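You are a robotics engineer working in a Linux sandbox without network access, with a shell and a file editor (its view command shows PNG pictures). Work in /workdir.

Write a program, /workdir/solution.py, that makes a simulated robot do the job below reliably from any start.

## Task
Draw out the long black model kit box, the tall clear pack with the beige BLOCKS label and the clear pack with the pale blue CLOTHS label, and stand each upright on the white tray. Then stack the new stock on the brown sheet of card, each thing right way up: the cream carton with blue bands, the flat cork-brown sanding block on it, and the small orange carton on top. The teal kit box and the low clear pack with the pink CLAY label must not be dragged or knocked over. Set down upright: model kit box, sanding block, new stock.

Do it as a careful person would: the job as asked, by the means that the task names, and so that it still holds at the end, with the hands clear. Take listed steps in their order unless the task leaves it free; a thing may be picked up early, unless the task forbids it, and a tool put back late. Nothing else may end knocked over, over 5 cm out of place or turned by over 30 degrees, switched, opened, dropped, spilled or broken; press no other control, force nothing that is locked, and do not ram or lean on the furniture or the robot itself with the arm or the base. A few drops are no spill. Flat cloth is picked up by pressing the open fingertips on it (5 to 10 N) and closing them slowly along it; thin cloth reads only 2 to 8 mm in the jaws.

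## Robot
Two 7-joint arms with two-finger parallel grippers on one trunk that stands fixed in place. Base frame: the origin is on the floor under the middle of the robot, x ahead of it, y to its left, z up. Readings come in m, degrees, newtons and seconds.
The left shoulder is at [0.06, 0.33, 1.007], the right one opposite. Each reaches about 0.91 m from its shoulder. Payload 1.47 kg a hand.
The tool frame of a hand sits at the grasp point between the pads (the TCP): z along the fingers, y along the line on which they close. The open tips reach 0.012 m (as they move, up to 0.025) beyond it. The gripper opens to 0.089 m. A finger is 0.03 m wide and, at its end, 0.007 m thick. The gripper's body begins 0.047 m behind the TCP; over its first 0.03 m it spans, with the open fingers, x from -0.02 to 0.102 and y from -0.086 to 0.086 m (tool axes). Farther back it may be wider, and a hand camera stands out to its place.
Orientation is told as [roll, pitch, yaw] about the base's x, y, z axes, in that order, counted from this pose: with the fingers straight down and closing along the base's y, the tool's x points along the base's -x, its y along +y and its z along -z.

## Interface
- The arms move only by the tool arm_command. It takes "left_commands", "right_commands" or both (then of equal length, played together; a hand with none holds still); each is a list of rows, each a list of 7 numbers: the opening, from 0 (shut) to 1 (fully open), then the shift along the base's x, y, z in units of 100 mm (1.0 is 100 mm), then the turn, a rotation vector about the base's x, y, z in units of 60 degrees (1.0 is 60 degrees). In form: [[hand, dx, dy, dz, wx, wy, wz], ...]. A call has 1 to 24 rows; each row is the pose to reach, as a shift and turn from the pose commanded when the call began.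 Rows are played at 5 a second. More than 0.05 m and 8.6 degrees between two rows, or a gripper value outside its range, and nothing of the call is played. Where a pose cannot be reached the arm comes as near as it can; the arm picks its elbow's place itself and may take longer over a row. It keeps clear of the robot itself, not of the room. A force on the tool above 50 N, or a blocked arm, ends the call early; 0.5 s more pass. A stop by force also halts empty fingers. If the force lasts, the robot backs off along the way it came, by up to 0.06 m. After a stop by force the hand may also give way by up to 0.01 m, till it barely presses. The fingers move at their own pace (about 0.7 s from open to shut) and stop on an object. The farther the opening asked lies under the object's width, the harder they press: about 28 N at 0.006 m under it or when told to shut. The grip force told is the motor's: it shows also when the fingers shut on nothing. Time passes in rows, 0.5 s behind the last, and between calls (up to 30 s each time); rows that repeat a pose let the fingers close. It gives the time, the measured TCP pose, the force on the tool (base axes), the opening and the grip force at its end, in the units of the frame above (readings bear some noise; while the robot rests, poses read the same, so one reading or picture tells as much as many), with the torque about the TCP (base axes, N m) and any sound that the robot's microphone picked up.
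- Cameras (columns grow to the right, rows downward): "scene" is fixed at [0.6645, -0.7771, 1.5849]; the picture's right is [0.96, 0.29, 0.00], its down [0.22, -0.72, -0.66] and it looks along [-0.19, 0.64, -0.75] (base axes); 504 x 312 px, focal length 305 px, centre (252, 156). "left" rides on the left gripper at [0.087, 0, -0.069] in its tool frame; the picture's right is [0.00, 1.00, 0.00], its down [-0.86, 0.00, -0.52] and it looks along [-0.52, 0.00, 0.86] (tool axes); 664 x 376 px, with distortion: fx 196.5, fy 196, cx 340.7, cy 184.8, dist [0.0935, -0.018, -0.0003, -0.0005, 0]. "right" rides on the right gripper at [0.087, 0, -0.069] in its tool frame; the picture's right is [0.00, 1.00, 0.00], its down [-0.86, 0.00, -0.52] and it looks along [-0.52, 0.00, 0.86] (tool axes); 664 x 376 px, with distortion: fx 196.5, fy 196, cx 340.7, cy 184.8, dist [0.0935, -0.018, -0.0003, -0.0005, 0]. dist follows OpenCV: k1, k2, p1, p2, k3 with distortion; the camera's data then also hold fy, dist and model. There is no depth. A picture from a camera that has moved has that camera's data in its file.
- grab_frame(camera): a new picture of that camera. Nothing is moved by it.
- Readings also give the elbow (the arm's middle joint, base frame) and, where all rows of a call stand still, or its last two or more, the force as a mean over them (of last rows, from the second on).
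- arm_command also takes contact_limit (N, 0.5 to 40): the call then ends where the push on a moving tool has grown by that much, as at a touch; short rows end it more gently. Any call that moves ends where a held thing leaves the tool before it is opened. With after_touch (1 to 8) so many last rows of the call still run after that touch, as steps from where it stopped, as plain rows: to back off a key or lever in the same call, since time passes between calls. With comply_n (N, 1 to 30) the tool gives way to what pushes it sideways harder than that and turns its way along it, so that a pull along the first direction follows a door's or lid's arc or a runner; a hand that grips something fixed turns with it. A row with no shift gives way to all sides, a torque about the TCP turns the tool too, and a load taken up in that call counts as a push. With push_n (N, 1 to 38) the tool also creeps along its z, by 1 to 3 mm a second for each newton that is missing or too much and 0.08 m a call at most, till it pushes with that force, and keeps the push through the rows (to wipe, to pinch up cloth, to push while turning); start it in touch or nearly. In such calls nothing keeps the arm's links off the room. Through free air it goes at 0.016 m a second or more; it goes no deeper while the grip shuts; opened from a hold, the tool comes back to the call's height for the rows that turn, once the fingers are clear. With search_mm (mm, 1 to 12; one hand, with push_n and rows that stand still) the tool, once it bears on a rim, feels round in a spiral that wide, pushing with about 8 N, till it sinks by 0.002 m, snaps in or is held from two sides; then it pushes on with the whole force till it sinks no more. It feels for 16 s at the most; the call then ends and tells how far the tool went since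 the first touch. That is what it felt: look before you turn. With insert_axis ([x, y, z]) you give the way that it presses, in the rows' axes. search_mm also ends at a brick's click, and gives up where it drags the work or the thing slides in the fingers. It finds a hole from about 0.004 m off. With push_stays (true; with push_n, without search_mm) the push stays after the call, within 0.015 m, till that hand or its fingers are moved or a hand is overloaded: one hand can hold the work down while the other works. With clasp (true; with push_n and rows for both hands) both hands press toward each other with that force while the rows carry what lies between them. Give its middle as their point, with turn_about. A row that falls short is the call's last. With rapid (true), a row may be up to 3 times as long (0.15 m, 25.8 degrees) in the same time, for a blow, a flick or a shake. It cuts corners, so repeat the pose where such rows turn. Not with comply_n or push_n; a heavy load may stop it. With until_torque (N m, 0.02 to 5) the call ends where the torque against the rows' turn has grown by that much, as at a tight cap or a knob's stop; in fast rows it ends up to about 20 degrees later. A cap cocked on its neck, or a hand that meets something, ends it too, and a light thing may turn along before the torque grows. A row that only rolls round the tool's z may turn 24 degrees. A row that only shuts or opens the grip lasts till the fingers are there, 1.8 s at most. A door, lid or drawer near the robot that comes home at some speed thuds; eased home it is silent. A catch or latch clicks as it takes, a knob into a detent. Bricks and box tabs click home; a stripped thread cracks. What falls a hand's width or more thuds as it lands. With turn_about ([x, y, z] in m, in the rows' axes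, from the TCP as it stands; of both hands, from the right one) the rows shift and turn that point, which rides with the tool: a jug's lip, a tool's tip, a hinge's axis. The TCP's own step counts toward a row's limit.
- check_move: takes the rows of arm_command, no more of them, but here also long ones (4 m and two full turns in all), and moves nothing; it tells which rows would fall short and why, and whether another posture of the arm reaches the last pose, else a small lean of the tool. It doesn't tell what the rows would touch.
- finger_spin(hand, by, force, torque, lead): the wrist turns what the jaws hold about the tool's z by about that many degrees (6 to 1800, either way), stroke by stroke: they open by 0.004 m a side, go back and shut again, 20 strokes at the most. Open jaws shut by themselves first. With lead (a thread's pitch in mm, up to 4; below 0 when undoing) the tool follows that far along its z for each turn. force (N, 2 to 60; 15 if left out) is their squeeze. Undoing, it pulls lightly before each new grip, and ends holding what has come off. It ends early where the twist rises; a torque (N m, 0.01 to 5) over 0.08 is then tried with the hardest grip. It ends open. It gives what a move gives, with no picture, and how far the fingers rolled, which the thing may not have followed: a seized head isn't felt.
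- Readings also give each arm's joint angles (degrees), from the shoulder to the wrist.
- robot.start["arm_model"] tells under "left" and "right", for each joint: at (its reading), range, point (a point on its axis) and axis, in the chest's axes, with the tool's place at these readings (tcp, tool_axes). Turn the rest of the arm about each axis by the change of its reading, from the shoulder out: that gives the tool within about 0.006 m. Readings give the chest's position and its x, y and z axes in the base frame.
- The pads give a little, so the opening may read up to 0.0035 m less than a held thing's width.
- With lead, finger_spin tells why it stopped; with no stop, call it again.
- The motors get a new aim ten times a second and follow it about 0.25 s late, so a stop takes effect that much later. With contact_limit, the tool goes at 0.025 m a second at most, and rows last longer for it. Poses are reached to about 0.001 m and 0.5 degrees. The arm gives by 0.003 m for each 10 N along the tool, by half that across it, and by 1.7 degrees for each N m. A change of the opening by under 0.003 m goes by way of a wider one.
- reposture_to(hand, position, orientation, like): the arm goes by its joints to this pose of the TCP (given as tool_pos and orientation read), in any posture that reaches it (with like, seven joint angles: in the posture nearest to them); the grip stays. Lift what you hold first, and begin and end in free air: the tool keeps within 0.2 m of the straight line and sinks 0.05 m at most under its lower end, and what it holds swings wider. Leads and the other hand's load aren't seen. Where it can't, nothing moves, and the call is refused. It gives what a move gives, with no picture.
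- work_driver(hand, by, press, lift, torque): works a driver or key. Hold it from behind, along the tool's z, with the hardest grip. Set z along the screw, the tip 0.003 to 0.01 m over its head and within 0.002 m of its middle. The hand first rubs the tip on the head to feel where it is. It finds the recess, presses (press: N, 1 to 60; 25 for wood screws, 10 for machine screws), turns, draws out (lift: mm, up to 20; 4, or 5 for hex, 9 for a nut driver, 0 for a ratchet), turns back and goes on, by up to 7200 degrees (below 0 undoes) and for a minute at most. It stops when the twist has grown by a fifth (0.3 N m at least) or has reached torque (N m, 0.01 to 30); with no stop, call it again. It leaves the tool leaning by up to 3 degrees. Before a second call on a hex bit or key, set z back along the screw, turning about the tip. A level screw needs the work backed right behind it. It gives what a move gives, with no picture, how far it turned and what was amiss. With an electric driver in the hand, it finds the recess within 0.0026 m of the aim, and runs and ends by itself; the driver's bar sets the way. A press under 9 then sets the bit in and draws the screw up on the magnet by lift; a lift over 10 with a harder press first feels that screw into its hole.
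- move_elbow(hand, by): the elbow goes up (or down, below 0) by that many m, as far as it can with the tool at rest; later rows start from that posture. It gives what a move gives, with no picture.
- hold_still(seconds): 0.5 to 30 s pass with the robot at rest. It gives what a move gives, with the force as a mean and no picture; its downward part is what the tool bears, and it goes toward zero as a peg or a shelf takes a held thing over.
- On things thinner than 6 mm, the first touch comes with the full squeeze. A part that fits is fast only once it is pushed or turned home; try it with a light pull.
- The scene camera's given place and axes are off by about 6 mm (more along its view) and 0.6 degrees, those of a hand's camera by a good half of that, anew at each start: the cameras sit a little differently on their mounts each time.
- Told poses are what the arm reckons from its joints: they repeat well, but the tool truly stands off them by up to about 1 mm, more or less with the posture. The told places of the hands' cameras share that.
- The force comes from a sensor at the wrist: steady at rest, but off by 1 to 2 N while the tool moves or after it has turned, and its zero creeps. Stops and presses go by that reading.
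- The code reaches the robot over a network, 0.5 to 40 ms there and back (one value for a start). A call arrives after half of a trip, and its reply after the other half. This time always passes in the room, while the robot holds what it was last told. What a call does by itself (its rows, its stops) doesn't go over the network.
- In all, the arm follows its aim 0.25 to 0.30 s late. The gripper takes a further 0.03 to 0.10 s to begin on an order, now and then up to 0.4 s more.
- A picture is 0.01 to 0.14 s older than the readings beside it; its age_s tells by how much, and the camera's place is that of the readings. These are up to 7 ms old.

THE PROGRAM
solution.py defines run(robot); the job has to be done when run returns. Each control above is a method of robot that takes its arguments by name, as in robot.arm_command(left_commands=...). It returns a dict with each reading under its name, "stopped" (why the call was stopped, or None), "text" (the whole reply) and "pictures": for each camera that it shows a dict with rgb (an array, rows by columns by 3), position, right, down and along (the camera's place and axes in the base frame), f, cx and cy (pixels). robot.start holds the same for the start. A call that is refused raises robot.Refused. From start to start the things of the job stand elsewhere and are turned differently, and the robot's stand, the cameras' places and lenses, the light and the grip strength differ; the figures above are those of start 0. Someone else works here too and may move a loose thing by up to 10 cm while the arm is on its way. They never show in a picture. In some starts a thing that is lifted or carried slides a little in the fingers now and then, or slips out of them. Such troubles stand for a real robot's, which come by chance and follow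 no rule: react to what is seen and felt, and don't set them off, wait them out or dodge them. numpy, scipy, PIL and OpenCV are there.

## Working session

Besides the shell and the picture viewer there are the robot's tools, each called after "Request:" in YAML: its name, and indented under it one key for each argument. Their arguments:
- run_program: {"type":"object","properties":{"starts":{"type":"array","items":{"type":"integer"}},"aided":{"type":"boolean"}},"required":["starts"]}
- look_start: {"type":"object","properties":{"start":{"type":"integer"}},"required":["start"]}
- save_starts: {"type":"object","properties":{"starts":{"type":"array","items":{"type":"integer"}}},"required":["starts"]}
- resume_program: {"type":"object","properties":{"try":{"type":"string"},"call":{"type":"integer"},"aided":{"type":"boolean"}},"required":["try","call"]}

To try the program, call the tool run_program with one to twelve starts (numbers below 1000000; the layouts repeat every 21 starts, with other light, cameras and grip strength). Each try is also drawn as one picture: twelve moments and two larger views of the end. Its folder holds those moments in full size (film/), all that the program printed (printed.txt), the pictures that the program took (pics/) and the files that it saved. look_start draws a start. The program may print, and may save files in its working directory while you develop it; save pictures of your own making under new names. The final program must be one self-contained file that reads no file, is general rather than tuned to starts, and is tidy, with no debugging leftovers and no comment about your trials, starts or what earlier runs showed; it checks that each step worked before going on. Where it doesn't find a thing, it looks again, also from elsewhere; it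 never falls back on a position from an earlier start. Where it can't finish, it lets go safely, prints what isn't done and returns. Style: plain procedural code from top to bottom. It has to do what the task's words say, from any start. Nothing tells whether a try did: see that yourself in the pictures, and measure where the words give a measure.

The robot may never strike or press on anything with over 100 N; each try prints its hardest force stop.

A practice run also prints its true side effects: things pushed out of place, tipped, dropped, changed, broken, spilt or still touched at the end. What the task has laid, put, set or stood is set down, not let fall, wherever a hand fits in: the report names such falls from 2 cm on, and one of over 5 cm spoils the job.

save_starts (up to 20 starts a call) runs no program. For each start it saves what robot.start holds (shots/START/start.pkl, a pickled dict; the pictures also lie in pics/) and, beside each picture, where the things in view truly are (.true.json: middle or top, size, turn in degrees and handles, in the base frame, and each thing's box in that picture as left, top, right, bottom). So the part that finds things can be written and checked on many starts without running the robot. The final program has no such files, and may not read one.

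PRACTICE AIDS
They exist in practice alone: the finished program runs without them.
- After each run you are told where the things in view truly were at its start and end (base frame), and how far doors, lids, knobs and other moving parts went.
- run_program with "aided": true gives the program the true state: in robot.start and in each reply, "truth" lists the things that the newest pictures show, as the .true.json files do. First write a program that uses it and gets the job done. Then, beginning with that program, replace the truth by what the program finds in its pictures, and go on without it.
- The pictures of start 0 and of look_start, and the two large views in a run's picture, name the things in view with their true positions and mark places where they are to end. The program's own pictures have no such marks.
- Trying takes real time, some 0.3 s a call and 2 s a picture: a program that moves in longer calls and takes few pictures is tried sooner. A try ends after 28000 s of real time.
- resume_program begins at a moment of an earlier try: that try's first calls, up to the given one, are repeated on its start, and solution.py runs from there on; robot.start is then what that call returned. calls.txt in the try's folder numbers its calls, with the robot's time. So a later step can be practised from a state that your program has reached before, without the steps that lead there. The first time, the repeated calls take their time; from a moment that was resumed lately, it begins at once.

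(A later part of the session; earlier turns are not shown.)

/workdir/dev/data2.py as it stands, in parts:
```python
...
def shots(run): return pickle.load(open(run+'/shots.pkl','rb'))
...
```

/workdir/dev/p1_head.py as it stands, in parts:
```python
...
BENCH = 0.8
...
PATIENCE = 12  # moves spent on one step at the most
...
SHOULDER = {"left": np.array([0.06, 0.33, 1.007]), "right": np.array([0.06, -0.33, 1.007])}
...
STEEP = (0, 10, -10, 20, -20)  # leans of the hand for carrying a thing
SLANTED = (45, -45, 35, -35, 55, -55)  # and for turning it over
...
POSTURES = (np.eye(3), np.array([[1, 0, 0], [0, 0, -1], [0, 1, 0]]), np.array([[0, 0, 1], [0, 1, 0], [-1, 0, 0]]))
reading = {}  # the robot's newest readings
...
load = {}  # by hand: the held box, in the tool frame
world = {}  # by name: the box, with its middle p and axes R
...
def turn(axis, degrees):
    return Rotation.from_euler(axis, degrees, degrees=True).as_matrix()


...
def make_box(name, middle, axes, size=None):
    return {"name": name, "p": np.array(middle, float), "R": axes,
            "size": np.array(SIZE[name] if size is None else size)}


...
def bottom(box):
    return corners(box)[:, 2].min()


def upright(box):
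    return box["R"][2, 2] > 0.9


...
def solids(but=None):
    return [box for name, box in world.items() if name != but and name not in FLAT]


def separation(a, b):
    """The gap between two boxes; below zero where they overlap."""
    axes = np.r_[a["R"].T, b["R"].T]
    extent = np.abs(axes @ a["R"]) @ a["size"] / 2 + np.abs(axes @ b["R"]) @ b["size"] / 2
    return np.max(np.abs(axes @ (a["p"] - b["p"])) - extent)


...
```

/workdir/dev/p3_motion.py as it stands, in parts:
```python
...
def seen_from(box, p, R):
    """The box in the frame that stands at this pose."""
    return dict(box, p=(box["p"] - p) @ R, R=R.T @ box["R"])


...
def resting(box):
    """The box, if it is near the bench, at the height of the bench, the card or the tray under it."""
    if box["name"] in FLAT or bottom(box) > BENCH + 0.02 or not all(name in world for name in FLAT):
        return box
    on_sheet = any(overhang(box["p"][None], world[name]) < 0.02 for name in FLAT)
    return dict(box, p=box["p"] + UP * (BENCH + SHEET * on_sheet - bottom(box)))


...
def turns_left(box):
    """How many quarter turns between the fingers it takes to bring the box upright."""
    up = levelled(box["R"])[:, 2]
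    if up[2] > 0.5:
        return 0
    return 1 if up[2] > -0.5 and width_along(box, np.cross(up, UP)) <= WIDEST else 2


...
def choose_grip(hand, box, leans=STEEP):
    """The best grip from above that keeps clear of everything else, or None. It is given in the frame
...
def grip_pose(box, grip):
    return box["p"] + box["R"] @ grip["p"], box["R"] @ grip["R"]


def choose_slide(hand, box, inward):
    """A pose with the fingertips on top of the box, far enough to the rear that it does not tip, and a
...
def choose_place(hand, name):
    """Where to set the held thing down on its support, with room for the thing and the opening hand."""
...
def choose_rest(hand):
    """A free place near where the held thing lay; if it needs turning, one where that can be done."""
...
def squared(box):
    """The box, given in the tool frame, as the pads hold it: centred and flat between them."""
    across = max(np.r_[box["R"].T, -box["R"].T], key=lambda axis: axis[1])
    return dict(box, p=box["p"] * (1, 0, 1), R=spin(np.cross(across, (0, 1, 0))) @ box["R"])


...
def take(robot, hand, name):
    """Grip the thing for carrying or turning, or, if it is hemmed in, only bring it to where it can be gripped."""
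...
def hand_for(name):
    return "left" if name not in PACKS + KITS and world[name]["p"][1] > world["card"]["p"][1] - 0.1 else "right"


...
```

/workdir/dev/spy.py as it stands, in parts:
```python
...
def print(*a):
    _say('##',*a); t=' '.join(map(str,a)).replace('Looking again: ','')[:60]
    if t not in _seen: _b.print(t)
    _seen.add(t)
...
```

Request:
run_program:
  starts: [400,401,402,403,404,405,406,407]
  aided: true

```text
start 400: the program ran to its end; ended at 466 s after 221 calls; force stops 0; side effects: none; picture: runs/041_start400/film.png
truly, at the start (base frame, m): model kit box middle [0.52, 0.022, 0.892], turned -90.0 degrees; drying tray middle [0.56, -0.311, 0.806], turned 0.0 degrees; sanding block pack middle [0.484, -0.08, 0.859], turned 71.0 degrees; cloth pack middle [0.612, -0.083, 0.844], turned 0.0 degrees; putty box middle [0.545, 0.29, 0.838], turned -89.0 degrees; cardboard sheet middle [0.55, 0.0, 0.802], turned 0.0 degrees; sanding block middle [0.643, 0.267, 0.815], turned -88.0 degrees; sanding sponge pack middle [0.506, 0.495, 0.822], turned 168.0 degrees; model kit box middle [0.58, 0.105, 0.894], turned -90.0 degrees; clay pack middle [0.52, -0.166, 0.823], turned 0.0 degrees
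truly, at the end (base frame, m): model kit box middle [0.558, -0.373, 0.892], turned -90.0 degrees; drying tray middle [0.56, -0.311, 0.806], turned 0.0 degrees; sanding block pack middle [0.63, -0.24, 0.859], turned 90.0 degrees; cloth pack middle [0.49, -0.261, 0.844], turned 0.0 degrees; putty box middle [0.517, -0.036, 0.842], turned 0.0 degrees; cardboard sheet middle [0.55, 0.0, 0.802], turned 0.0 degrees; sanding block middle [0.515, -0.037, 0.895], turned -1.0 degrees; sanding sponge pack middle [0.517, -0.037, 0.932], turned 90.0 degrees; model kit box middle [0.58, 0.105, 0.894], turned -90.0 degrees; clay pack middle [0.52, -0.169, 0.823], turned 0.0 degrees; support raft middle [0.45, -0.55, 0.812], turned -90.0 degrees; printed hull middle [0.55, -0.6, 0.815], turned -90.0 degrees
truly, parts that move: curing chamber door turns from 0 (shut) to 115 (open) degrees: 0 at the start, 0 to 0 on the way, 0 at the end; kitchen scale tare button slides from 0 (shut) to 2 (open) mm: -0 at the start, -0 to -0 on the way, -0 at the end
leaned
The job is done.
EV blocks~16mm@ LEAN:blocks:e2:61:clay blocks^62/61 blocks^0/0 cork~31mm@ LEAN:cork:e2:2:teal cork^0/2 | calls 221 real 1003

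start 401: the program ran to its end; ended at 552 s after 282 calls; force stops 0; side effects: none; picture: runs/041_start401/film.png
truly, at the start (base frame, m): model kit box middle [0.47, -0.028, 0.892], turned -90.0 degrees; drying tray middle [0.51, -0.361, 0.806], turned 0.0 degrees; sanding block pack middle [0.455, -0.096, 0.859], turned -90.0 degrees; cloth pack middle [0.465, -0.156, 0.844], turned -90.0 degrees; putty box middle [0.532, 0.433, 0.838], turned -67.0 degrees; cardboard sheet middle [0.5, -0.05, 0.802], turned 0.0 degrees; sanding block middle [0.544, 0.175, 0.815], turned 8.0 degrees; sanding sponge pack middle [0.42, 0.235, 0.822], turned 29.0 degrees; model kit box middle [0.53, 0.055, 0.894], turned -90.0 degrees; clay pack middle [0.47, -0.215, 0.823], turned 0.0 degrees; cockpit print middle [0.74, -0.08, 0.918], turned -90.0 degrees; turret print middle [0.74, -0.018, 0.921], turned -90.0 degrees; loaded build plate middle [0.74, -0.05, 0.856], turned -90.0 degrees
truly, at the end (base frame, m): model kit box middle [0.511, -0.425, 0.892], turned -90.0 degrees; drying tray middle [0.51, -0.361, 0.806], turned 0.0 degrees; sanding block pack middle [0.579, -0.29, 0.859], turned -90.0 degrees; cloth pack middle [0.44, -0.29, 0.844], turned -90.0 degrees; putty box middle [0.466, -0.091, 0.842], turned 0.0 degrees; cardboard sheet middle [0.5, -0.05, 0.802], turned 0.0 degrees; sanding block middle [0.465, -0.09, 0.895], turned 0.0 degrees; sanding sponge pack middle [0.464, -0.089, 0.932], turned -90.0 degrees; model kit box middle [0.53, 0.055, 0.894], turned -90.0 degrees; clay pack middle [0.47, -0.215, 0.823], turned 0.0 degrees; support raft middle [0.4, -0.6, 0.812], turned -90.0 degrees; printed hull middle [0.5, -0.65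, 0.815], turned -90.0 degrees; printed cockpit middle [0.67, 0.42, 0.812], turned -90.0 degrees; printed collar middle [0.67, 0.51, 0.813], turned -50.0 degrees
truly, parts that move: curing chamber door turns from 0 (shut) to 115 (open) degrees: 0 at the start, 0 to 0 on the way, 0 at the end
leaned
The job is done.
EV LEAN:blocks:e0:42:cloths blocks^44/42 blocks^0/0 LEAN:cream:e2:45:orange cream^45/45 cream^0/0 slide:cream:-15 cork~28mm@slide_clear cork orange~21mm@ LEAN:orange:e2:3:teal orange^0/3 | calls 282 real 1131

start 402: the program ran to its end; ended at 457 s after 223 calls; force stops 0; side effects: none; picture: runs/041_start402/film.png
truly, at the start (base frame, m): model kit box middle [0.52, 0.022, 0.892], turned -90.0 degrees; drying tray middle [0.56, -0.311, 0.806], turned 0.0 degrees; sanding block pack middle [0.505, -0.046, 0.859], turned -90.0 degrees; cloth pack middle [0.515, -0.106, 0.844], turned -90.0 degrees; putty box middle [0.572, 0.265, 0.838], turned -22.0 degrees; cardboard sheet middle [0.55, 0.0, 0.802], turned 0.0 degrees; sanding block middle [0.627, 0.402, 0.815], turned 80.0 degrees; sanding sponge pack middle [0.441, 0.385, 0.822], turned 34.0 degrees; model kit box middle [0.58, 0.105, 0.894], turned -90.0 degrees; clay pack middle [0.52, -0.165, 0.823], turned 0.0 degrees
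truly, at the end (base frame, m): model kit box middle [0.559, -0.375, 0.892], turned -90.0 degrees; drying tray middle [0.56, -0.311, 0.806], turned 0.0 degrees; sanding block pack middle [0.63, -0.241, 0.859], turned -90.0 degrees; cloth pack middle [0.491, -0.264, 0.844], turned 180.0 degrees; putty box middle [0.515, -0.041, 0.842], turned 0.0 degrees; cardboard sheet middle [0.55, 0.0, 0.802], turned 0.0 degrees; sanding block middle [0.517, -0.04, 0.895], turned 0.0 degrees; sanding sponge pack middle [0.515, -0.041, 0.932], turned 90.0 degrees; model kit box middle [0.58, 0.105, 0.894], turned -90.0 degrees; clay pack middle [0.52, -0.165, 0.823], turned 0.0 degrees; support raft middle [0.45, -0.55, 0.812], turned -90.0 degrees; printed hull middle [0.55, -0.6, 0.815], turned -90.0 degrees
truly, parts that move: curing chamber door turns from 0 (shut) to 115 (open) degrees: 0 at the start, 0 to 0 on the way, 0 at the end; kitchen scale tare button slides from 0 (shut) to 2 (open) mm: -0 at the start, -0 to -0 on the way, -0 at the end
leaned
the cream carton is not where it was
The job is done.
EV cloths~32mm@ LEAN:cloths:e2:0:teal cloths^0/0 cloths~35mm@slide_clear cloths cloths^0/0 LEAN:cream:e2:26:orange cream^26/26 cream~48mm@grasp cream cream~33mm@review cream^0/0 | calls 223 real 1038

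start 403: the program ran to its end; ended at 413 s after 198 calls; force stops 0; side effects: none; picture: runs/041_start403/film.png
truly, at the start (base frame, m): model kit box middle [0.47, 0.022, 0.892], turned -90.0 degrees; drying tray middle [0.51, -0.311, 0.806], turned 0.0 degrees; sanding block pack middle [0.455, -0.046, 0.859], turned -90.0 degrees; cloth pack middle [0.577, -0.08, 0.844], turned -84.0 degrees; putty box middle [0.54, 0.23, 0.838], turned 161.0 degrees; cardboard sheet middle [0.5, 0.0, 0.802], turned 0.0 degrees; sanding block middle [0.557, 0.406, 0.815], turned 49.0 degrees; sanding sponge pack middle [0.483, 0.572, 0.822], turned 176.0 degrees; model kit box middle [0.53, 0.105, 0.894], turned -90.0 degrees; clay pack middle [0.47, -0.164, 0.823], turned 1.0 degrees; cockpit print middle [0.74, -0.03, 0.918], turned -90.0 degrees; turret print middle [0.74, 0.032, 0.921], turned -90.0 degrees; loaded build plate middle [0.74, 0.0, 0.856], turned -90.0 degrees; printed turret middle [0.72, 0.29, 0.817], turned -70.0 degrees; printed cockpit middle [0.72, 0.21, 0.814], turned -70.0 degrees; steel parts tray middle [0.72, 0.25, 0.81], turned -88.0 degrees
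truly, at the end (base frame, m): model kit box middle [0.509, -0.374, 0.892], turned -89.0 degrees; drying tray middle [0.51, -0.311, 0.806], turned 0.0 degrees; sanding block pack middle [0.579, -0.241, 0.859], turned -90.0 degrees; cloth pack middle [0.44, -0.258, 0.844], turned 0.0 degrees; putty box middle [0.465, -0.038, 0.842], turned 180.0 degrees; cardboard sheet middle [0.5, 0.0, 0.802], turned 0.0 degrees; sanding block middle [0.465, -0.038, 0.895], turned 0.0 degrees; sanding sponge pack middle [0.465, -0.038, 0.932], turned 89.0 degrees; model kit box middle [0.53, 0.105, 0.894], turned -90.0 degrees; clay pack middle [0.471, -0.169, 0.823], turned 0.0 degrees; support raft middle [0.4, -0.55, 0.812], turned -90.0 degrees; printed hull middle [0.5, -0.6, 0.815], turned -90.0 degrees; printed cockpit middle [0.67, 0.47, 0.812], turned -90.0 degrees; masking tape middle [0.64, -0.575, 0.809], turned -90.0 degrees
truly, parts that move: curing chamber door turns from 0 (shut) to 115 (open) degrees: 0 at the start, 0 to 0 on the way, 0 at the end; kitchen scale tare button slides from 0 (shut) to 2 (open) mm: -0 at the start, -0 to -0 on the way, -0 at the end
leaned
The job is done.
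EV cloths~34mm@ LEAN:cloths:e2:0:clay cloths^0/0 cream~25mm@ LEAN:cream:e2:2:teal cream^0/2 | calls 198 real 907

start 404: the program ran to its end; ended at 261 s after 142 calls; force stops 0; side effects: block pack tipped; picture: runs/041_start404/film.png
truly, at the start (base frame, m): model kit box middle [0.47, -0.028, 0.892], turned -90.0 degrees; drying tray middle [0.51, -0.361, 0.806], turned 0.0 degrees; sanding block pack middle [0.455, -0.096, 0.859], turned -90.0 degrees; cloth pack middle [0.465, -0.156, 0.844], turned -90.0 degrees; putty box middle [0.463, 0.446, 0.838], turned 45.0 degrees; cardboard sheet middle [0.5, -0.05, 0.802], turned 0.0 degrees; sanding block middle [0.576, 0.336, 0.815], turned 1.0 degrees; sanding sponge pack middle [0.465, 0.218, 0.822], turned 11.0 degrees; model kit box middle [0.53, 0.055, 0.894], turned -90.0 degrees; clay pack middle [0.47, -0.215, 0.823], turned 0.0 degrees; printed cockpit middle [0.72, 0.16, 0.814], turned -70.0 degrees; printed turret middle [0.72, 0.24, 0.817], turned -70.0 degrees; steel parts tray middle [0.72, 0.2, 0.81], turned -88.0 degrees; turret print middle [0.74, -0.018, 0.921], turned -90.0 degrees; cockpit print middle [0.74, -0.08, 0.918], turned -90.0 degrees; loaded build plate middle [0.74, -0.05, 0.856], turned -90.0 degrees
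truly, at the end (base frame, m): model kit box middle [0.509, -0.424, 0.892], turned -89.0 degrees; drying tray middle [0.51, -0.361, 0.806], turned 0.0 degrees; sanding block pack middle [0.43, -0.066, 0.831], turned 80.0 degrees; cloth pack middle [0.465, -0.156, 0.844], turned -90.0 degrees; putty box middle [0.463, 0.446, 0.838], turned 45.0 degrees; cardboard sheet middle [0.5, -0.05, 0.802], turned 0.0 degrees; sanding block middle [0.576, 0.336, 0.815], turned 1.0 degrees; sanding sponge pack middle [0.465, 0.218, 0.822], turned 11.0 degrees; model kit box middle [0.53, 0.055, 0.894], turned -90.0 degrees; clay pack middle [0.47, -0.215, 0.823], turned 0.0 degrees; support raft middle [0.4, -0.6, 0.812], turned -90.0 degrees; printed hull middle [0.5, -0.65, 0.815], turned -90.0 degrees; printed cockpit middle [0.67, 0.42, 0.812], turned -90.0 degrees; printed collar middle [0.67, 0.51, 0.813], turned -50.0 degrees
truly, parts that move: curing chamber door turns from 0 (shut) to 115 (open) degrees: 0 at the start, 0 to 0 on the way, 0 at the end
leaned
the hand cannot get at the BLOCKS pack
Not done: the BLOCKS pack on the tray; the CLOTHS pack on th
EV slide:black:6 blocks~7mm@ blocks~36mm@ LEAN:blocks:e0:90:cloths blocks^90/90 blocks^90/90 blocks^90/90 blocks^90/90 blocks^90/90 blocks^90/90 blocks^90/90 blocks^90/90 blocks^90/90 blocks^90/90 blocks^90/90 blocks^90/90 | calls 142 real 606

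start 405: the program ran to its end; ended at 512 s after 239 calls; force stops 1, the hardest at 59 N; side effects: kit walker tipped; kit walker was pushed out of place; putty box was dropped, not set down; putty box was let fall 18 cm into its place; picture: runs/041_start405/film.png
truly, at the start (base frame, m): model kit box middle [0.52, 0.072, 0.892], turned -90.0 degrees; drying tray middle [0.56, -0.261, 0.806], turned 0.0 degrees; sanding block pack middle [0.505, 0.004, 0.859], turned -90.0 degrees; cloth pack middle [0.515, -0.056, 0.844], turned -90.0 degrees; putty box middle [0.617, 0.262, 0.838], turned 169.0 degrees; cardboard sheet middle [0.55, 0.05, 0.802], turned 0.0 degrees; sanding block middle [0.617, 0.432, 0.815], turned 35.0 degrees; sanding sponge pack middle [0.578, 0.572, 0.822], turned -98.0 degrees; model kit box middle [0.58, 0.155, 0.894], turned -90.0 degrees; clay pack middle [0.52, -0.115, 0.823], turned 0.0 degrees; turret print middle [0.79, 0.082, 0.921], turned -90.0 degrees
truly, at the end (base frame, m): model kit box middle [0.56, -0.325, 0.892], turned -90.0 degrees; drying tray middle [0.56, -0.261, 0.806], turned 0.0 degrees; sanding block pack middle [0.631, -0.19, 0.859], turned 90.0 degrees; cloth pack middle [0.491, -0.19, 0.844], turned -90.0 degrees; putty box middle [0.525, 0.01, 0.925], turned 179.0 degrees; cardboard sheet middle [0.55, 0.049, 0.802], turned 0.0 degrees; sanding block middle [0.617, 0.432, 0.815], turned 35.0 degrees; sanding sponge pack middle [0.578, 0.572, 0.822], turned -98.0 degrees; model kit box middle [0.581, 0.015, 0.845], turned 153.0 degrees; clay pack middle [0.52, -0.118, 0.823], turned -1.0 degrees; support raft middle [0.45, -0.5, 0.812], turned -90.0 degrees; printed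 hull middle [0.55, -0.55, 0.815], turned -90.0 degrees
truly, parts that move: curing chamber door turns from 0 (shut) to 115 (open) degrees: 0 at the start, 0 to 0 on the way, 0 at the end
leaned
the right hand fell short of its goal
the cream carton slipped out of the fingers
stopped in row 3 (left hand): the force on the tool passed i
Not found: the cream carton
Not done: the cream carton on the card; the sanding block on
EV slide:black:6 slide:black:-7 LEAN:blocks:e0:48:cloths blocks^49/48 blocks^0/0 blocks~34mm@slide_clear blocks blocks^0/0 cream~20mm@slide_clear cream cream~6mm@grasp cream thud@186 cream^0/0 slide:cream:-262 slide:cream:35 teal~147mm@put_down card slide:cream:-37 thud@208 cream~181mm@review | calls 239 real 1197

start 406: the program ran to its end; ended at 508 s after 267 calls; force stops 0; side effects: none; picture: runs/041_start406/film.png
truly, at the start (base frame, m): model kit box middle [0.57, -0.028, 0.892], turned -90.0 degrees; drying tray middle [0.61, -0.361, 0.806], turned 0.0 degrees; sanding block pack middle [0.692, -0.155, 0.859], turned -134.0 degrees; cloth pack middle [0.565, -0.156, 0.844], turned -90.0 degrees; putty box middle [0.48, 0.214, 0.838], turned 87.0 degrees; cardboard sheet middle [0.6, -0.05, 0.802], turned 0.0 degrees; sanding block middle [0.618, 0.207, 0.815], turned 167.0 degrees; sanding sponge pack middle [0.564, 0.465, 0.822], turned 70.0 degrees; model kit box middle [0.63, 0.055, 0.894], turned -90.0 degrees; clay pack middle [0.57, -0.216, 0.823], turned 0.0 degrees
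truly, at the end (base frame, m): model kit box middle [0.61, -0.425, 0.892], turned -90.0 degrees; drying tray middle [0.61, -0.361, 0.806], turned 0.0 degrees; sanding block pack middle [0.68, -0.292, 0.859], turned -90.0 degrees; cloth pack middle [0.542, -0.312, 0.844], turned -179.0 degrees; putty box middle [0.567, -0.088, 0.842], turned 0.0 degrees; cardboard sheet middle [0.6, -0.05, 0.802], turned 0.0 degrees; sanding block middle [0.564, -0.089, 0.895], turned 180.0 degrees; sanding sponge pack middle [0.559, -0.092, 0.932], turned 90.0 degrees; model kit box middle [0.63, 0.055, 0.894], turned -90.0 degrees; clay pack middle [0.57, -0.216, 0.823], turned 0.0 degrees; support raft middle [0.5, -0.6, 0.812], turned -90.0 degrees
truly, parts that move: curing chamber door turns from 0 (shut) to 115 (open) degrees: 0 at the start, 0 to 0 on the way, 0 at the end; kitchen scale tare button slides from 0 (shut) to 2 (open) mm: -0 at the start, -0 to -0 on the way, -0 at the end
leaned
the cream carton is not seen clearly
the cream carton is not between the fingers
the sanding block is not seen under the hand
The job is done.
EV cloths~23mm@ LEAN:cloths:e2:0:teal cloths^0/0 cloths~6mm@grasp cloths cream~53mm@grasp cream slide:cream:24 cream~11mm@ LEAN:cream:e2:0:orange cream^1/0 cork~34mm@ LEAN:cork:e2:2:teal cork^0/2 slide:cork:10 slide:orange:6 slide:orange:6 | calls 267 real 1007

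start 407: the program ran to its end; ended at 646 s after 321 calls; force stops 0; side effects: block pack tipped; picture: runs/041_start407/film.png
truly, at the start (base frame, m): model kit box middle [0.47, -0.028, 0.892], turned -90.0 degrees; drying tray middle [0.51, -0.361, 0.806], turned 0.0 degrees; sanding block pack middle [0.455, -0.096, 0.859], turned -90.0 degrees; cloth pack middle [0.465, -0.156, 0.844], turned -90.0 degrees; putty box middle [0.377, 0.21, 0.838], turned -95.0 degrees; cardboard sheet middle [0.5, -0.05, 0.802], turned 0.0 degrees; sanding block middle [0.554, 0.189, 0.815], turned -10.0 degrees; sanding sponge pack middle [0.432, 0.406, 0.822], turned 25.0 degrees; model kit box middle [0.53, 0.055, 0.894], turned -90.0 degrees; clay pack middle [0.47, -0.215, 0.823], turned 0.0 degrees; printed turret middle [0.72, 0.24, 0.817], turned -70.0 degrees; printed cockpit middle [0.72, 0.16, 0.814], turned -70.0 degrees; steel parts tray middle [0.72, 0.2, 0.81], turned -88.0 degrees; cockpit print middle [0.74, -0.08, 0.918], turned -90.0 degrees; turret print middle [0.74, -0.018, 0.921], turned -90.0 degrees; printed cockpit middle [0.67, 0.42, 0.812], turned -90.0 degrees
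truly, at the end (base frame, m): model kit box middle [0.508, -0.426, 0.892], turned -90.0 degrees; drying tray middle [0.51, -0.361, 0.806], turned 0.0 degrees; sanding block pack middle [0.559, -0.069, 0.831], turned -126.0 degrees; cloth pack middle [0.465, -0.158, 0.844], turned -92.0 degrees; putty box middle [0.377, 0.21, 0.838], turned -95.0 degrees; cardboard sheet middle [0.5, -0.05, 0.802], turned 0.0 degrees; sanding block middle [0.554, 0.189, 0.815], turned -10.0 degrees; sanding sponge pack middle [0.432, 0.406, 0.822], turned 25.0 degrees; model kit box middle [0.53, 0.055, 0.894], turned -90.0 degrees; clay pack middle [0.47, -0.216, 0.823], turned 0.0 degrees; support raft middle [0.4, -0.6, 0.812], turned -90.0 degrees; printed hull middle [0.5, -0.65, 0.815], turned -90.0 degrees; printed cockpit middle [0.67, 0.42, 0.812], turned -90.0 degrees; printed collar middle [0.67, 0.51, 0.813], turned -50.0 degrees; masking tape middle [0.64, -0.625, 0.809], turned -90.0 degrees
truly, parts that move: curing chamber door turns from 0 (shut) to 115 (open) degrees: 0 at the start, 0 to 0 on the way, 0 at the end
leaned
Not done: the BLOCKS pack on the tray; the CLOTHS pack on th
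EV blocks~31mm@ LEAN:blocks:e0:90:cloths blocks^90/90 blocks^90/90 blocks^90/90 blocks^90/90 blocks^90/90 blocks^90/90 blocks^90/90 blocks^90/90 blocks^90/90 blocks^90/90 blocks^90/90 blocks^90/90 | calls 321 real 1332
```

```bash
cd /workdir && awk '/^    18[0-9] /{f=1} /^    210 /{f=0} f' runs/041_start405/log.txt | grep -v ' W review\|sought_near \(card\|tray\)' | sed 's/np.float64//g' | cut -c1-165 | head -90
```

```text
    180 shot 43 left
      V best_shifted cream 0.86 [0, -1, 0] -0.2
    181 363.4 l [0.611, 0.2902, 0.8429] [0.4, 0.4, 168.9] F [0.0, -0.2, 0.2] [0.03, -0.01, 0.0] g 0.0888 0.0 
    182 364.4 l [0.6111, 0.29, 0.8433] [0.4, 0.5, 168.9] F [-0.4, -0.2, 2.1] [0.03, 0.04, -0.01] g 0.0692 10.8 
      T cream [0.621, 0.288, 0.838] 169.0 0
    183 365.8 l [0.6113, 0.2899, 0.8434] [0.4, 0.5, 168.9] F [-0.6, 0.0, 2.4] [-0.01, 0.02, 0.01] g 0.0688 15.6 
    184 367.3 l [0.6109, 0.299, 0.851] [0.4, 0.3, 168.9] F [-0.1, -0.1, -1.6] [0.0, -0.01, 0.01] g 0.0688 14.8 
      T cream [0.621, 0.297, 0.846] 169.0 0 inhand [10.0, -0.0, 5.0] est [11.0, 0.0, 5.0]
    185 370.3 l [0.6109, 0.2981, 1.1005] [0.4, 0.2, 168.9] F [0.0, -0.1, -1.2] [0.02, 0.01, 0.01] g 0.0688 14.7 
      T cream [0.621, 0.296, 1.095] 169.0 0 inhand [10.0, 0.0, 6.0] est [11.0, 0.0, 5.0]
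    186 372.6 l [0.5602, 0.2939, 1.1011] [-0.2, 21.2, 141.5] F [-0.1, 0.8, 0.8] [-0.04, 0.04, 0.02] g 0.0644 0.1 stopped in row 9 (left hand): the held thing left th
      T cream [0.615, 0.273, 0.838] 144.0 0 inhand [-43.0, -17.0, 266.0] est [11.0, 0.0, 5.0]
## Looking again: the cream carton slipped out of the fingers
 review
    187 374.4 l [0.4922, 0.4477, 1.0701] [0.3, 18.2, 155.7] F [0.0, -0.3, 0.6] [0.04, 0.04, 0.03] g 0.0884 0.1 
    188 shot 44 left
    189 376.1 l [0.5105, 0.2974, 1.0705] [-0.1, 17.6, 175.9] F [0.3, -0.4, -0.1] [0.04, 0.05, 0.03] g 0.0884 0.0 
    190 shot 45 left
    191 377.8 l [0.4692, 0.1501, 1.0701] [-0.2, 18.2, -164.3] F [0.3, 0.1, 0.3] [-0.04, 0.05, 0.01] g 0.0884 0.1 
    192 shot 46 left
      V search cream cream 0.81 [1, -1, 0] -0.5
      V sought_near teal teal 0.9 [0, -2, 1] -0.3
      V sought_near cream cream 0.81 [1, -1, 0] -0.5
      V sought_near cork cork 0.89 [1, 0, 0] 0.3
      U cream [0.0, 0.0, 1.0] true tilt 0
advance cream
      G cream ([-0.021, -0.0, 0.004], [0.0, 0.0, -1.0], 0.089, (0.07))
 grasp cream
    193 387.3 l [0.5992, 0.2838, 1.0593] [0.1, 0.2, 143.6] F [0.0, -0.4, 0.0] [0.06, 0.0, 0.01] g 0.0884 0.1 
    194 388.9 l [0.5989, 0.2841, 0.9314] [0.1, -0.1, 143.6] F [-0.1, -0.3, 0.2] [0.04, -0.03, 0.0] g 0.0884 0.0 
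    195 shot 47 left
      V sought_near cream cream 0.85 [0, -1, 0] -0.3
      V sought_near teal teal 0.22 [0, -2, 1] -0.1
      V sought_near cork cork 0.89 [1, 0, 0] 0.0
    196 390.8 l [0.5991, 0.2837, 0.9112] [0.2, -0.1, 143.6] F [0.1, -0.2, -0.1] [0.03, 0.0, 0.01] g 0.0884 0.1 
    197 395.2 l [0.5993, 0.2833, 0.8422] [-0.3, 0.0, 143.7] F [0.2, 0.3, -0.2] [-0.05, 0.03, 0.0] g 0.0884 0.1 
    198 shot 48 left
      V best_shifted cream 0.84 [0, -1, 0] -0.3
    199 396.5 l [0.5992, 0.2834, 0.8423] [-0.4, 0.0, 143.7] F [-0.4, 0.1, 0.4] [0.03, -0.08, 0.0] g 0.0696 3.3 
    200 397.6 l [0.5993, 0.2834, 0.8424] [-0.4, 0.0, 143.7] F [-0.9, 0.5, 0.5] [-0.06, -0.03, 0.01] g 0.0688 13.3 
      P [0.515, 0.013, 0.842] [1.0, -0.0, 0.0] load ([20.0, 0.0, 4.0], [0.0, 0.0, -1.0])
 put_down card
    201 398.9 l [0.5989, 0.2953, 0.8501] [-0.4, 0.0, 143.7] F [-0.2, 0.1, -1.5] [0.0, -0.01, 0.0] g 0.0688 13.1 
      T cream [0.615, 0.284, 0.846] 144.0 0 inhand [20.0, -0.0, 4.0] est [20.0, 0.0, 4.0]
    202 401.7 l [0.5986, 0.2957, 1.08] [-0.4, 0.0, 143.7] F [0.3, 0.3, -1.3] [-0.02, 0.06, 0.0] g 0.0688 14.3 
      T cream [0.614, 0.284, 1.041] 144.0 38 inhand [19.0, 1.0, 39.0] est [20.0, 0.0, 4.0]
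    203 405.1 l [0.4953, 0.0127, 1.0808] [0.0, -0.1, 179.4] F [0.3, 0.3, -1.4] [-0.04, 0.07, -0.01] g 0.0688 13.6 
      T cream [0.514, 0.012, 1.042] 179.0 38 inhand [19.0, 1.0, 39.0] est [20.0, 0.0, 4.0]
      T teal [0.58, 0.016, 0.846] 242.0 90
    204 shot 49 left
      V sought_near teal teal 0.12 [0, 132, 49] -63.7
      V sought_near blocks blocks 0.69 [0, -1, 0] 0.4
    205 409.9 l [0.4989, 0.0098, 0.9255] [0.4, 1.5, -179.6] F [-5.5, 4.9, 37.2] [0.35, 0.32, 0.0] g 0.071 19.6 
      T cream [0.524, 0.01, 0.924] -179.0 0 inhand [25.0, -0.0, 2.0] est [20.0, 0.0, 4.0]
      T teal [0.581, 0.016, 0.845] 139.0 90
    206 410.9 l [0.5001, 0.0099, 0.9222] [1.0, 0.8, -179.7] F [0.1, 0.1, 0.1] [0.02, 0.1, -0.01] g 0.074 25.0 stopped in row 3 (left hand): the force on the tool pas
      T teal [0.581, 0.015, 0.845] 238.0 90
## Looking again: stopped in row 3 (left hand): the force on the tool passed its limit at 59 N (the readings are from after the stop); the commanded pose is now the 
 review
    207 413.3 l [0.5005, 0.0095, 1.1039] [1.0, 1.2, -179.8] F [0.3, 0.2, -1.5] [-0.04, 0.08, -0.01] g 0.0744 25.2 
      T cream [0.526, 0.01, 1.106] -180.0 0 inhand [26.0, -0.0, -2.0] est [20.0, 0.0, 4.0]
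      T teal [0.581, 0.015, 0.845] 253.0 90
## Looking again: the cream carton slipped out of the fingers
 review
    208 415.9 l [0.4906, 0.1797, 1.0703] [0.0, 18.2, 135.2] F [0.3, 0.3, -0.2] [-0.06, 0.05, -0.01] g 0.0888 0.0  ('heard', 'thud')
      T cream [0.525, 0.01, 0.925] 179.0 0
      T teal [0.581, 0.015, 0.845] 243.0 90
    209 shot 50 left
```

```bash
cd /workdir && awk '/leaned/{f=1} f' runs/041_start407/log.txt | grep '  G \|  R \|##\|slide_clear' | sed 's/np.float64//g' | cut -c1-140 | head -16; cat > dev/tlying.py <<'EOF'
import sys,pickle,time
exec(''.join(open(f'/workdir/dev/{n}.py').read() for n in('p1_head','p2_vision','p3_motion')))
for run_ in ('041_start404','041_start407'):
    s=pickle.load(open(f'/workdir/runs/{run_}/shots.pkl','rb'))[-1]
    reading.update(s['read']); world.clear(); world.update(s['world']); b=world['blocks']
    print(run_,b['p'].round(3),b['R'].T.round(2).tolist(),[(o['name'],round(separation(b,o),3)) for o in solids('blocks') if separation(b,o)<.1],'card',world['card']['p'].round(3))
    for h in('right','left'):
        for L in(STEEP,SLANTED):
            g=choose_grip(h,b,L); print(h,L[0],g and (g['p'].round(3),grip_pose(b,g)[1][:,2].round(2),g['easy']))
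        print(choose_slide(h,b,False))
EOF
python dev/tlying.py
```

```text
## Looking again: leaned
      G blocks None
      G blocks ([0.0, -0.001, 0.0], [0.0, -1.0, 0.0], 0.089, (0.08))
      G blocks ([0.0, 0.012, -0.026], [-0.0, -0.82, -0.57], 0.089, (0.08))
      R [0.56, -0.071, 0.832] [[0.96, 0.29, 0.0], [0.0, 0.0, 1.0], [0.29, -0.96, 0.0]]
      G blocks None
      G blocks ([0.0, 0.005, 0.0], [0.0, 1.0, 0.0], 0.089, (0.08))
      G blocks None
      G blocks None
      G blocks None
      G blocks None
      G blocks None
      G blocks None
      G blocks None
      G blocks None
      G blocks None
041_start404 [ 0.427 -0.066  0.832] [[0.51, -0.86, 0.0], [0.0, 0.0, 1.0], [-0.86, -0.51, 0.0]] [('teal', np.float64(0.015)), ('cloths', np.float64(0.004)), ('clay', np.float64(0.063))] card [ 0.498 -0.05   0.802]
right 0 None
right 45 None
None
left 0 None
left 45 None
None
041_start407 [ 0.56  -0.071  0.832] [[0.96, 0.29, -0.0], [0.0, -0.0, -1.0], [-0.29, 0.96, 0.0]] [('teal', np.float64(0.018)), ('cloths', np.float64(0.018)), ('clay', np.float64(0.061))] card [ 0.501 -0.051  0.802]
right 0 (array([ 0.   ,  0.005, -0.   ]), array([ 0., -0., -1.]), np.True_)
right 45 None
(array([ 0.52314687, -0.08235626,  0.88390682]), array([[ 0.94792701,  0.28928562, -0.13322245],
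       [ 0.28647031, -0.95724283, -0.04026078],
       [-0.1391731 ,  0.        , -0.99026807]]), array([0.0335035, 0.010125 , 0.       ]))
left 0 (array([ 0.   ,  0.005, -0.   ]), array([ 0., -0., -1.]), np.True_)
left 45 None
(array([ 0.52314687, -0.08235626,  0.88390682]), array([[ 0.94792701,  0.28928562, -0.13322245],
       [ 0.28647031, -0.95724283, -0.04026078],
       [-0.1391731 ,  0.        , -0.99026807]]), array([0.0335035, 0.010125 , 0.       ]))
```

```bash
cd /workdir && nproc && cat > dev/tmc.py <<'EOF'
import sys,pickle,time,os,collections
os.environ['OMP_NUM_THREADS']=os.environ['OPENBLAS_NUM_THREADS']='1'
exec(''.join(open(f'/workdir/dev/{n}.py').read() for n in('p1_head','p2_vision','p3_motion')))
def case(arg):
    name,seed=arg; rng=np.random.default_rng(seed); c=np.array([rng.choice([.5,.55,.6]),rng.choice([-.05,0,.05]),0])
    world.clear(); load.clear(); t0=time.time()
    for h in SHOULDER: reading[h+'_joint angles']=[0]*7
    P=dict(card=(0,0,.802),tray=(.01,-.311,.806),teal=(.03,.105,.894),black=(.01,-.375,.892),clay=(-.03,-.165,.823),
           cloths=(-.035,-.106,.844) if name=='blocks' else(-.06,-.24,.844),blocks=(.08,-.24,.859))
    if name in('cork','orange'): P['cream']=(-.035,-.038,.842)
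    for n,p in P.items():
        if n!=name: world[n]=make_box(n,c+p,np.eye(3))
    home={'blocks':(-.045,-.03),'cloths':(-.035,-.09)}.get(name) or [(0,.2),(-.03,.02),(-.03,-.1)][rng.choice([0,0,1,2])]
    while 1:
        R=turn('z',rng.normal(0,25)+90*rng.integers(4))@POSTURES[rng.choice([0,1,1,1,2] if name!='cork' else [0,0,0,1])]@turn('x',180*(rng.random()<.3))
        b=make_box(name,c+np.r_[home+rng.normal(0,.025,2),.8],R); b['p'][2]+=BENCH-bottom(b); b=resting(b)
        if min(separation(b,o) for o in solids())>0: break
    log=f"{name} {seed} c{c[:2]} {(b['p']-c)[:2].round(3)} up{R[:,2].round(1)} "; del_=None
    for step in range(PATIENCE):
        world[name]=box=dict(b,p=b['p']+np.r_[rng.normal(0,.001,2),0],R=turn('z',rng.normal(0,.7))@b['R']); hand=hand_for(name)
        plan={}
        def slide_clear(r,h,n,p,R,stroke): plan['stroke']=stroke
        def grasp(r,h,n,g): plan['grip']=g
        globals().update(slide_clear=slide_clear,grasp=grasp)
        try:
            take(None,hand,name)
            if 'stroke' in plan:
                log+='s'
                for k in range(7):
                    nb=dict(b,p=b['p']+.1*plan['stroke'])
                    if min(separation(nb,o) for o in solids(name))>-.003: b=nb
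                continue
            g=plan['grip']; p,R=grip_pose(box,g); load[hand]=dict(squared(seen_from(box,p,R)),gap=g['gap'],before=box,after=g['after']); del world[name]
            if upright(box): choose_place(hand,name); return True,step,log,time.time()-t0
            log+='t' if turns_left(g['after'])<turns_left(box) else 'm'
            b=choose_rest(hand); load.clear()
            b=make_box(name,b['p']+np.r_[rng.normal(0,.002,2),0],turn('z',rng.normal(0,1.5))@b['R'])
        except RuntimeError as e: log+='!' if 'get at' in str(e) else '?'; load.clear()
    return False,step,log,time.time()-t0
if __name__=='__main__':
    import multiprocessing as mp
    N=int(sys.argv[1])
    for name in sys.argv[2:]:
        with mp.Pool() as pool: rs=pool.map(case,[(name,i) for i in range(N)],1)
        print(name,'ok',sum(r[0] for r in rs),'/',N,'steps',sorted(collections.Counter(r[1] for r in rs if r[0]).items()),'maxtime',round(max(r[3] for r in rs)))
        for r in [r for r in rs if not r[0]][:int(os.environ.get('SHOW',8))]: print('  ',r[2])
EOF
time timeout 560 python dev/tmc.py 48 blocks cloths
```

```text
2
blocks ok 29 / 48 steps [(0, 18), (1, 4), (2, 4), (4, 1), (9, 2)] maxtime 98
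   blocks 0 c[0.6 0. ] [-0.058 -0.021] up[ 0. -0. -1.] tmmmmmmmmmmm
   blocks 5 c[0.6  0.05] [-0.004 -0.023] up[-0. -0. -1.] t!!!!!!!!!!!
   blocks 8 c[ 0.6  -0.05] [-0.01  -0.011] up[-0.9  0.4 -0. ] !!!!!!!!!!!!
   blocks 10 c[0.6  0.05] [-0.057 -0.001] up[ 0.9 -0.3  0. ] !!!!!!!!!!!!
   blocks 14 c[0.5  0.05] [-0.035 -0.026] up[-1.  -0.1  0. ] !!!!!!!!!!!!
   blocks 15 c[0.6  0.05] [-0.003 -0.014] up[1.  0.1 0. ] !!!!!!!!!!!!
   blocks 17 c[0.6  0.05] [-0.092 -0.03 ] up[1.  0.1 0. ] mmmmmmmmmmmm
   blocks 18 c[0.6 0. ] [ 0.005 -0.007] up[ 0.9 -0.5 -0. ] !!!!!!!!!!!!
cloths ok 47 / 48 steps [(0, 14), (1, 11), (2, 21), (3, 1)] maxtime 64
   cloths 7 c[0.6 0. ] [-0.051 -0.078] up[-0.  1.  0.] t!!!!!!!!!!!
real	7m2.634s
user	12m35.814s
sys	0m0.374s
```

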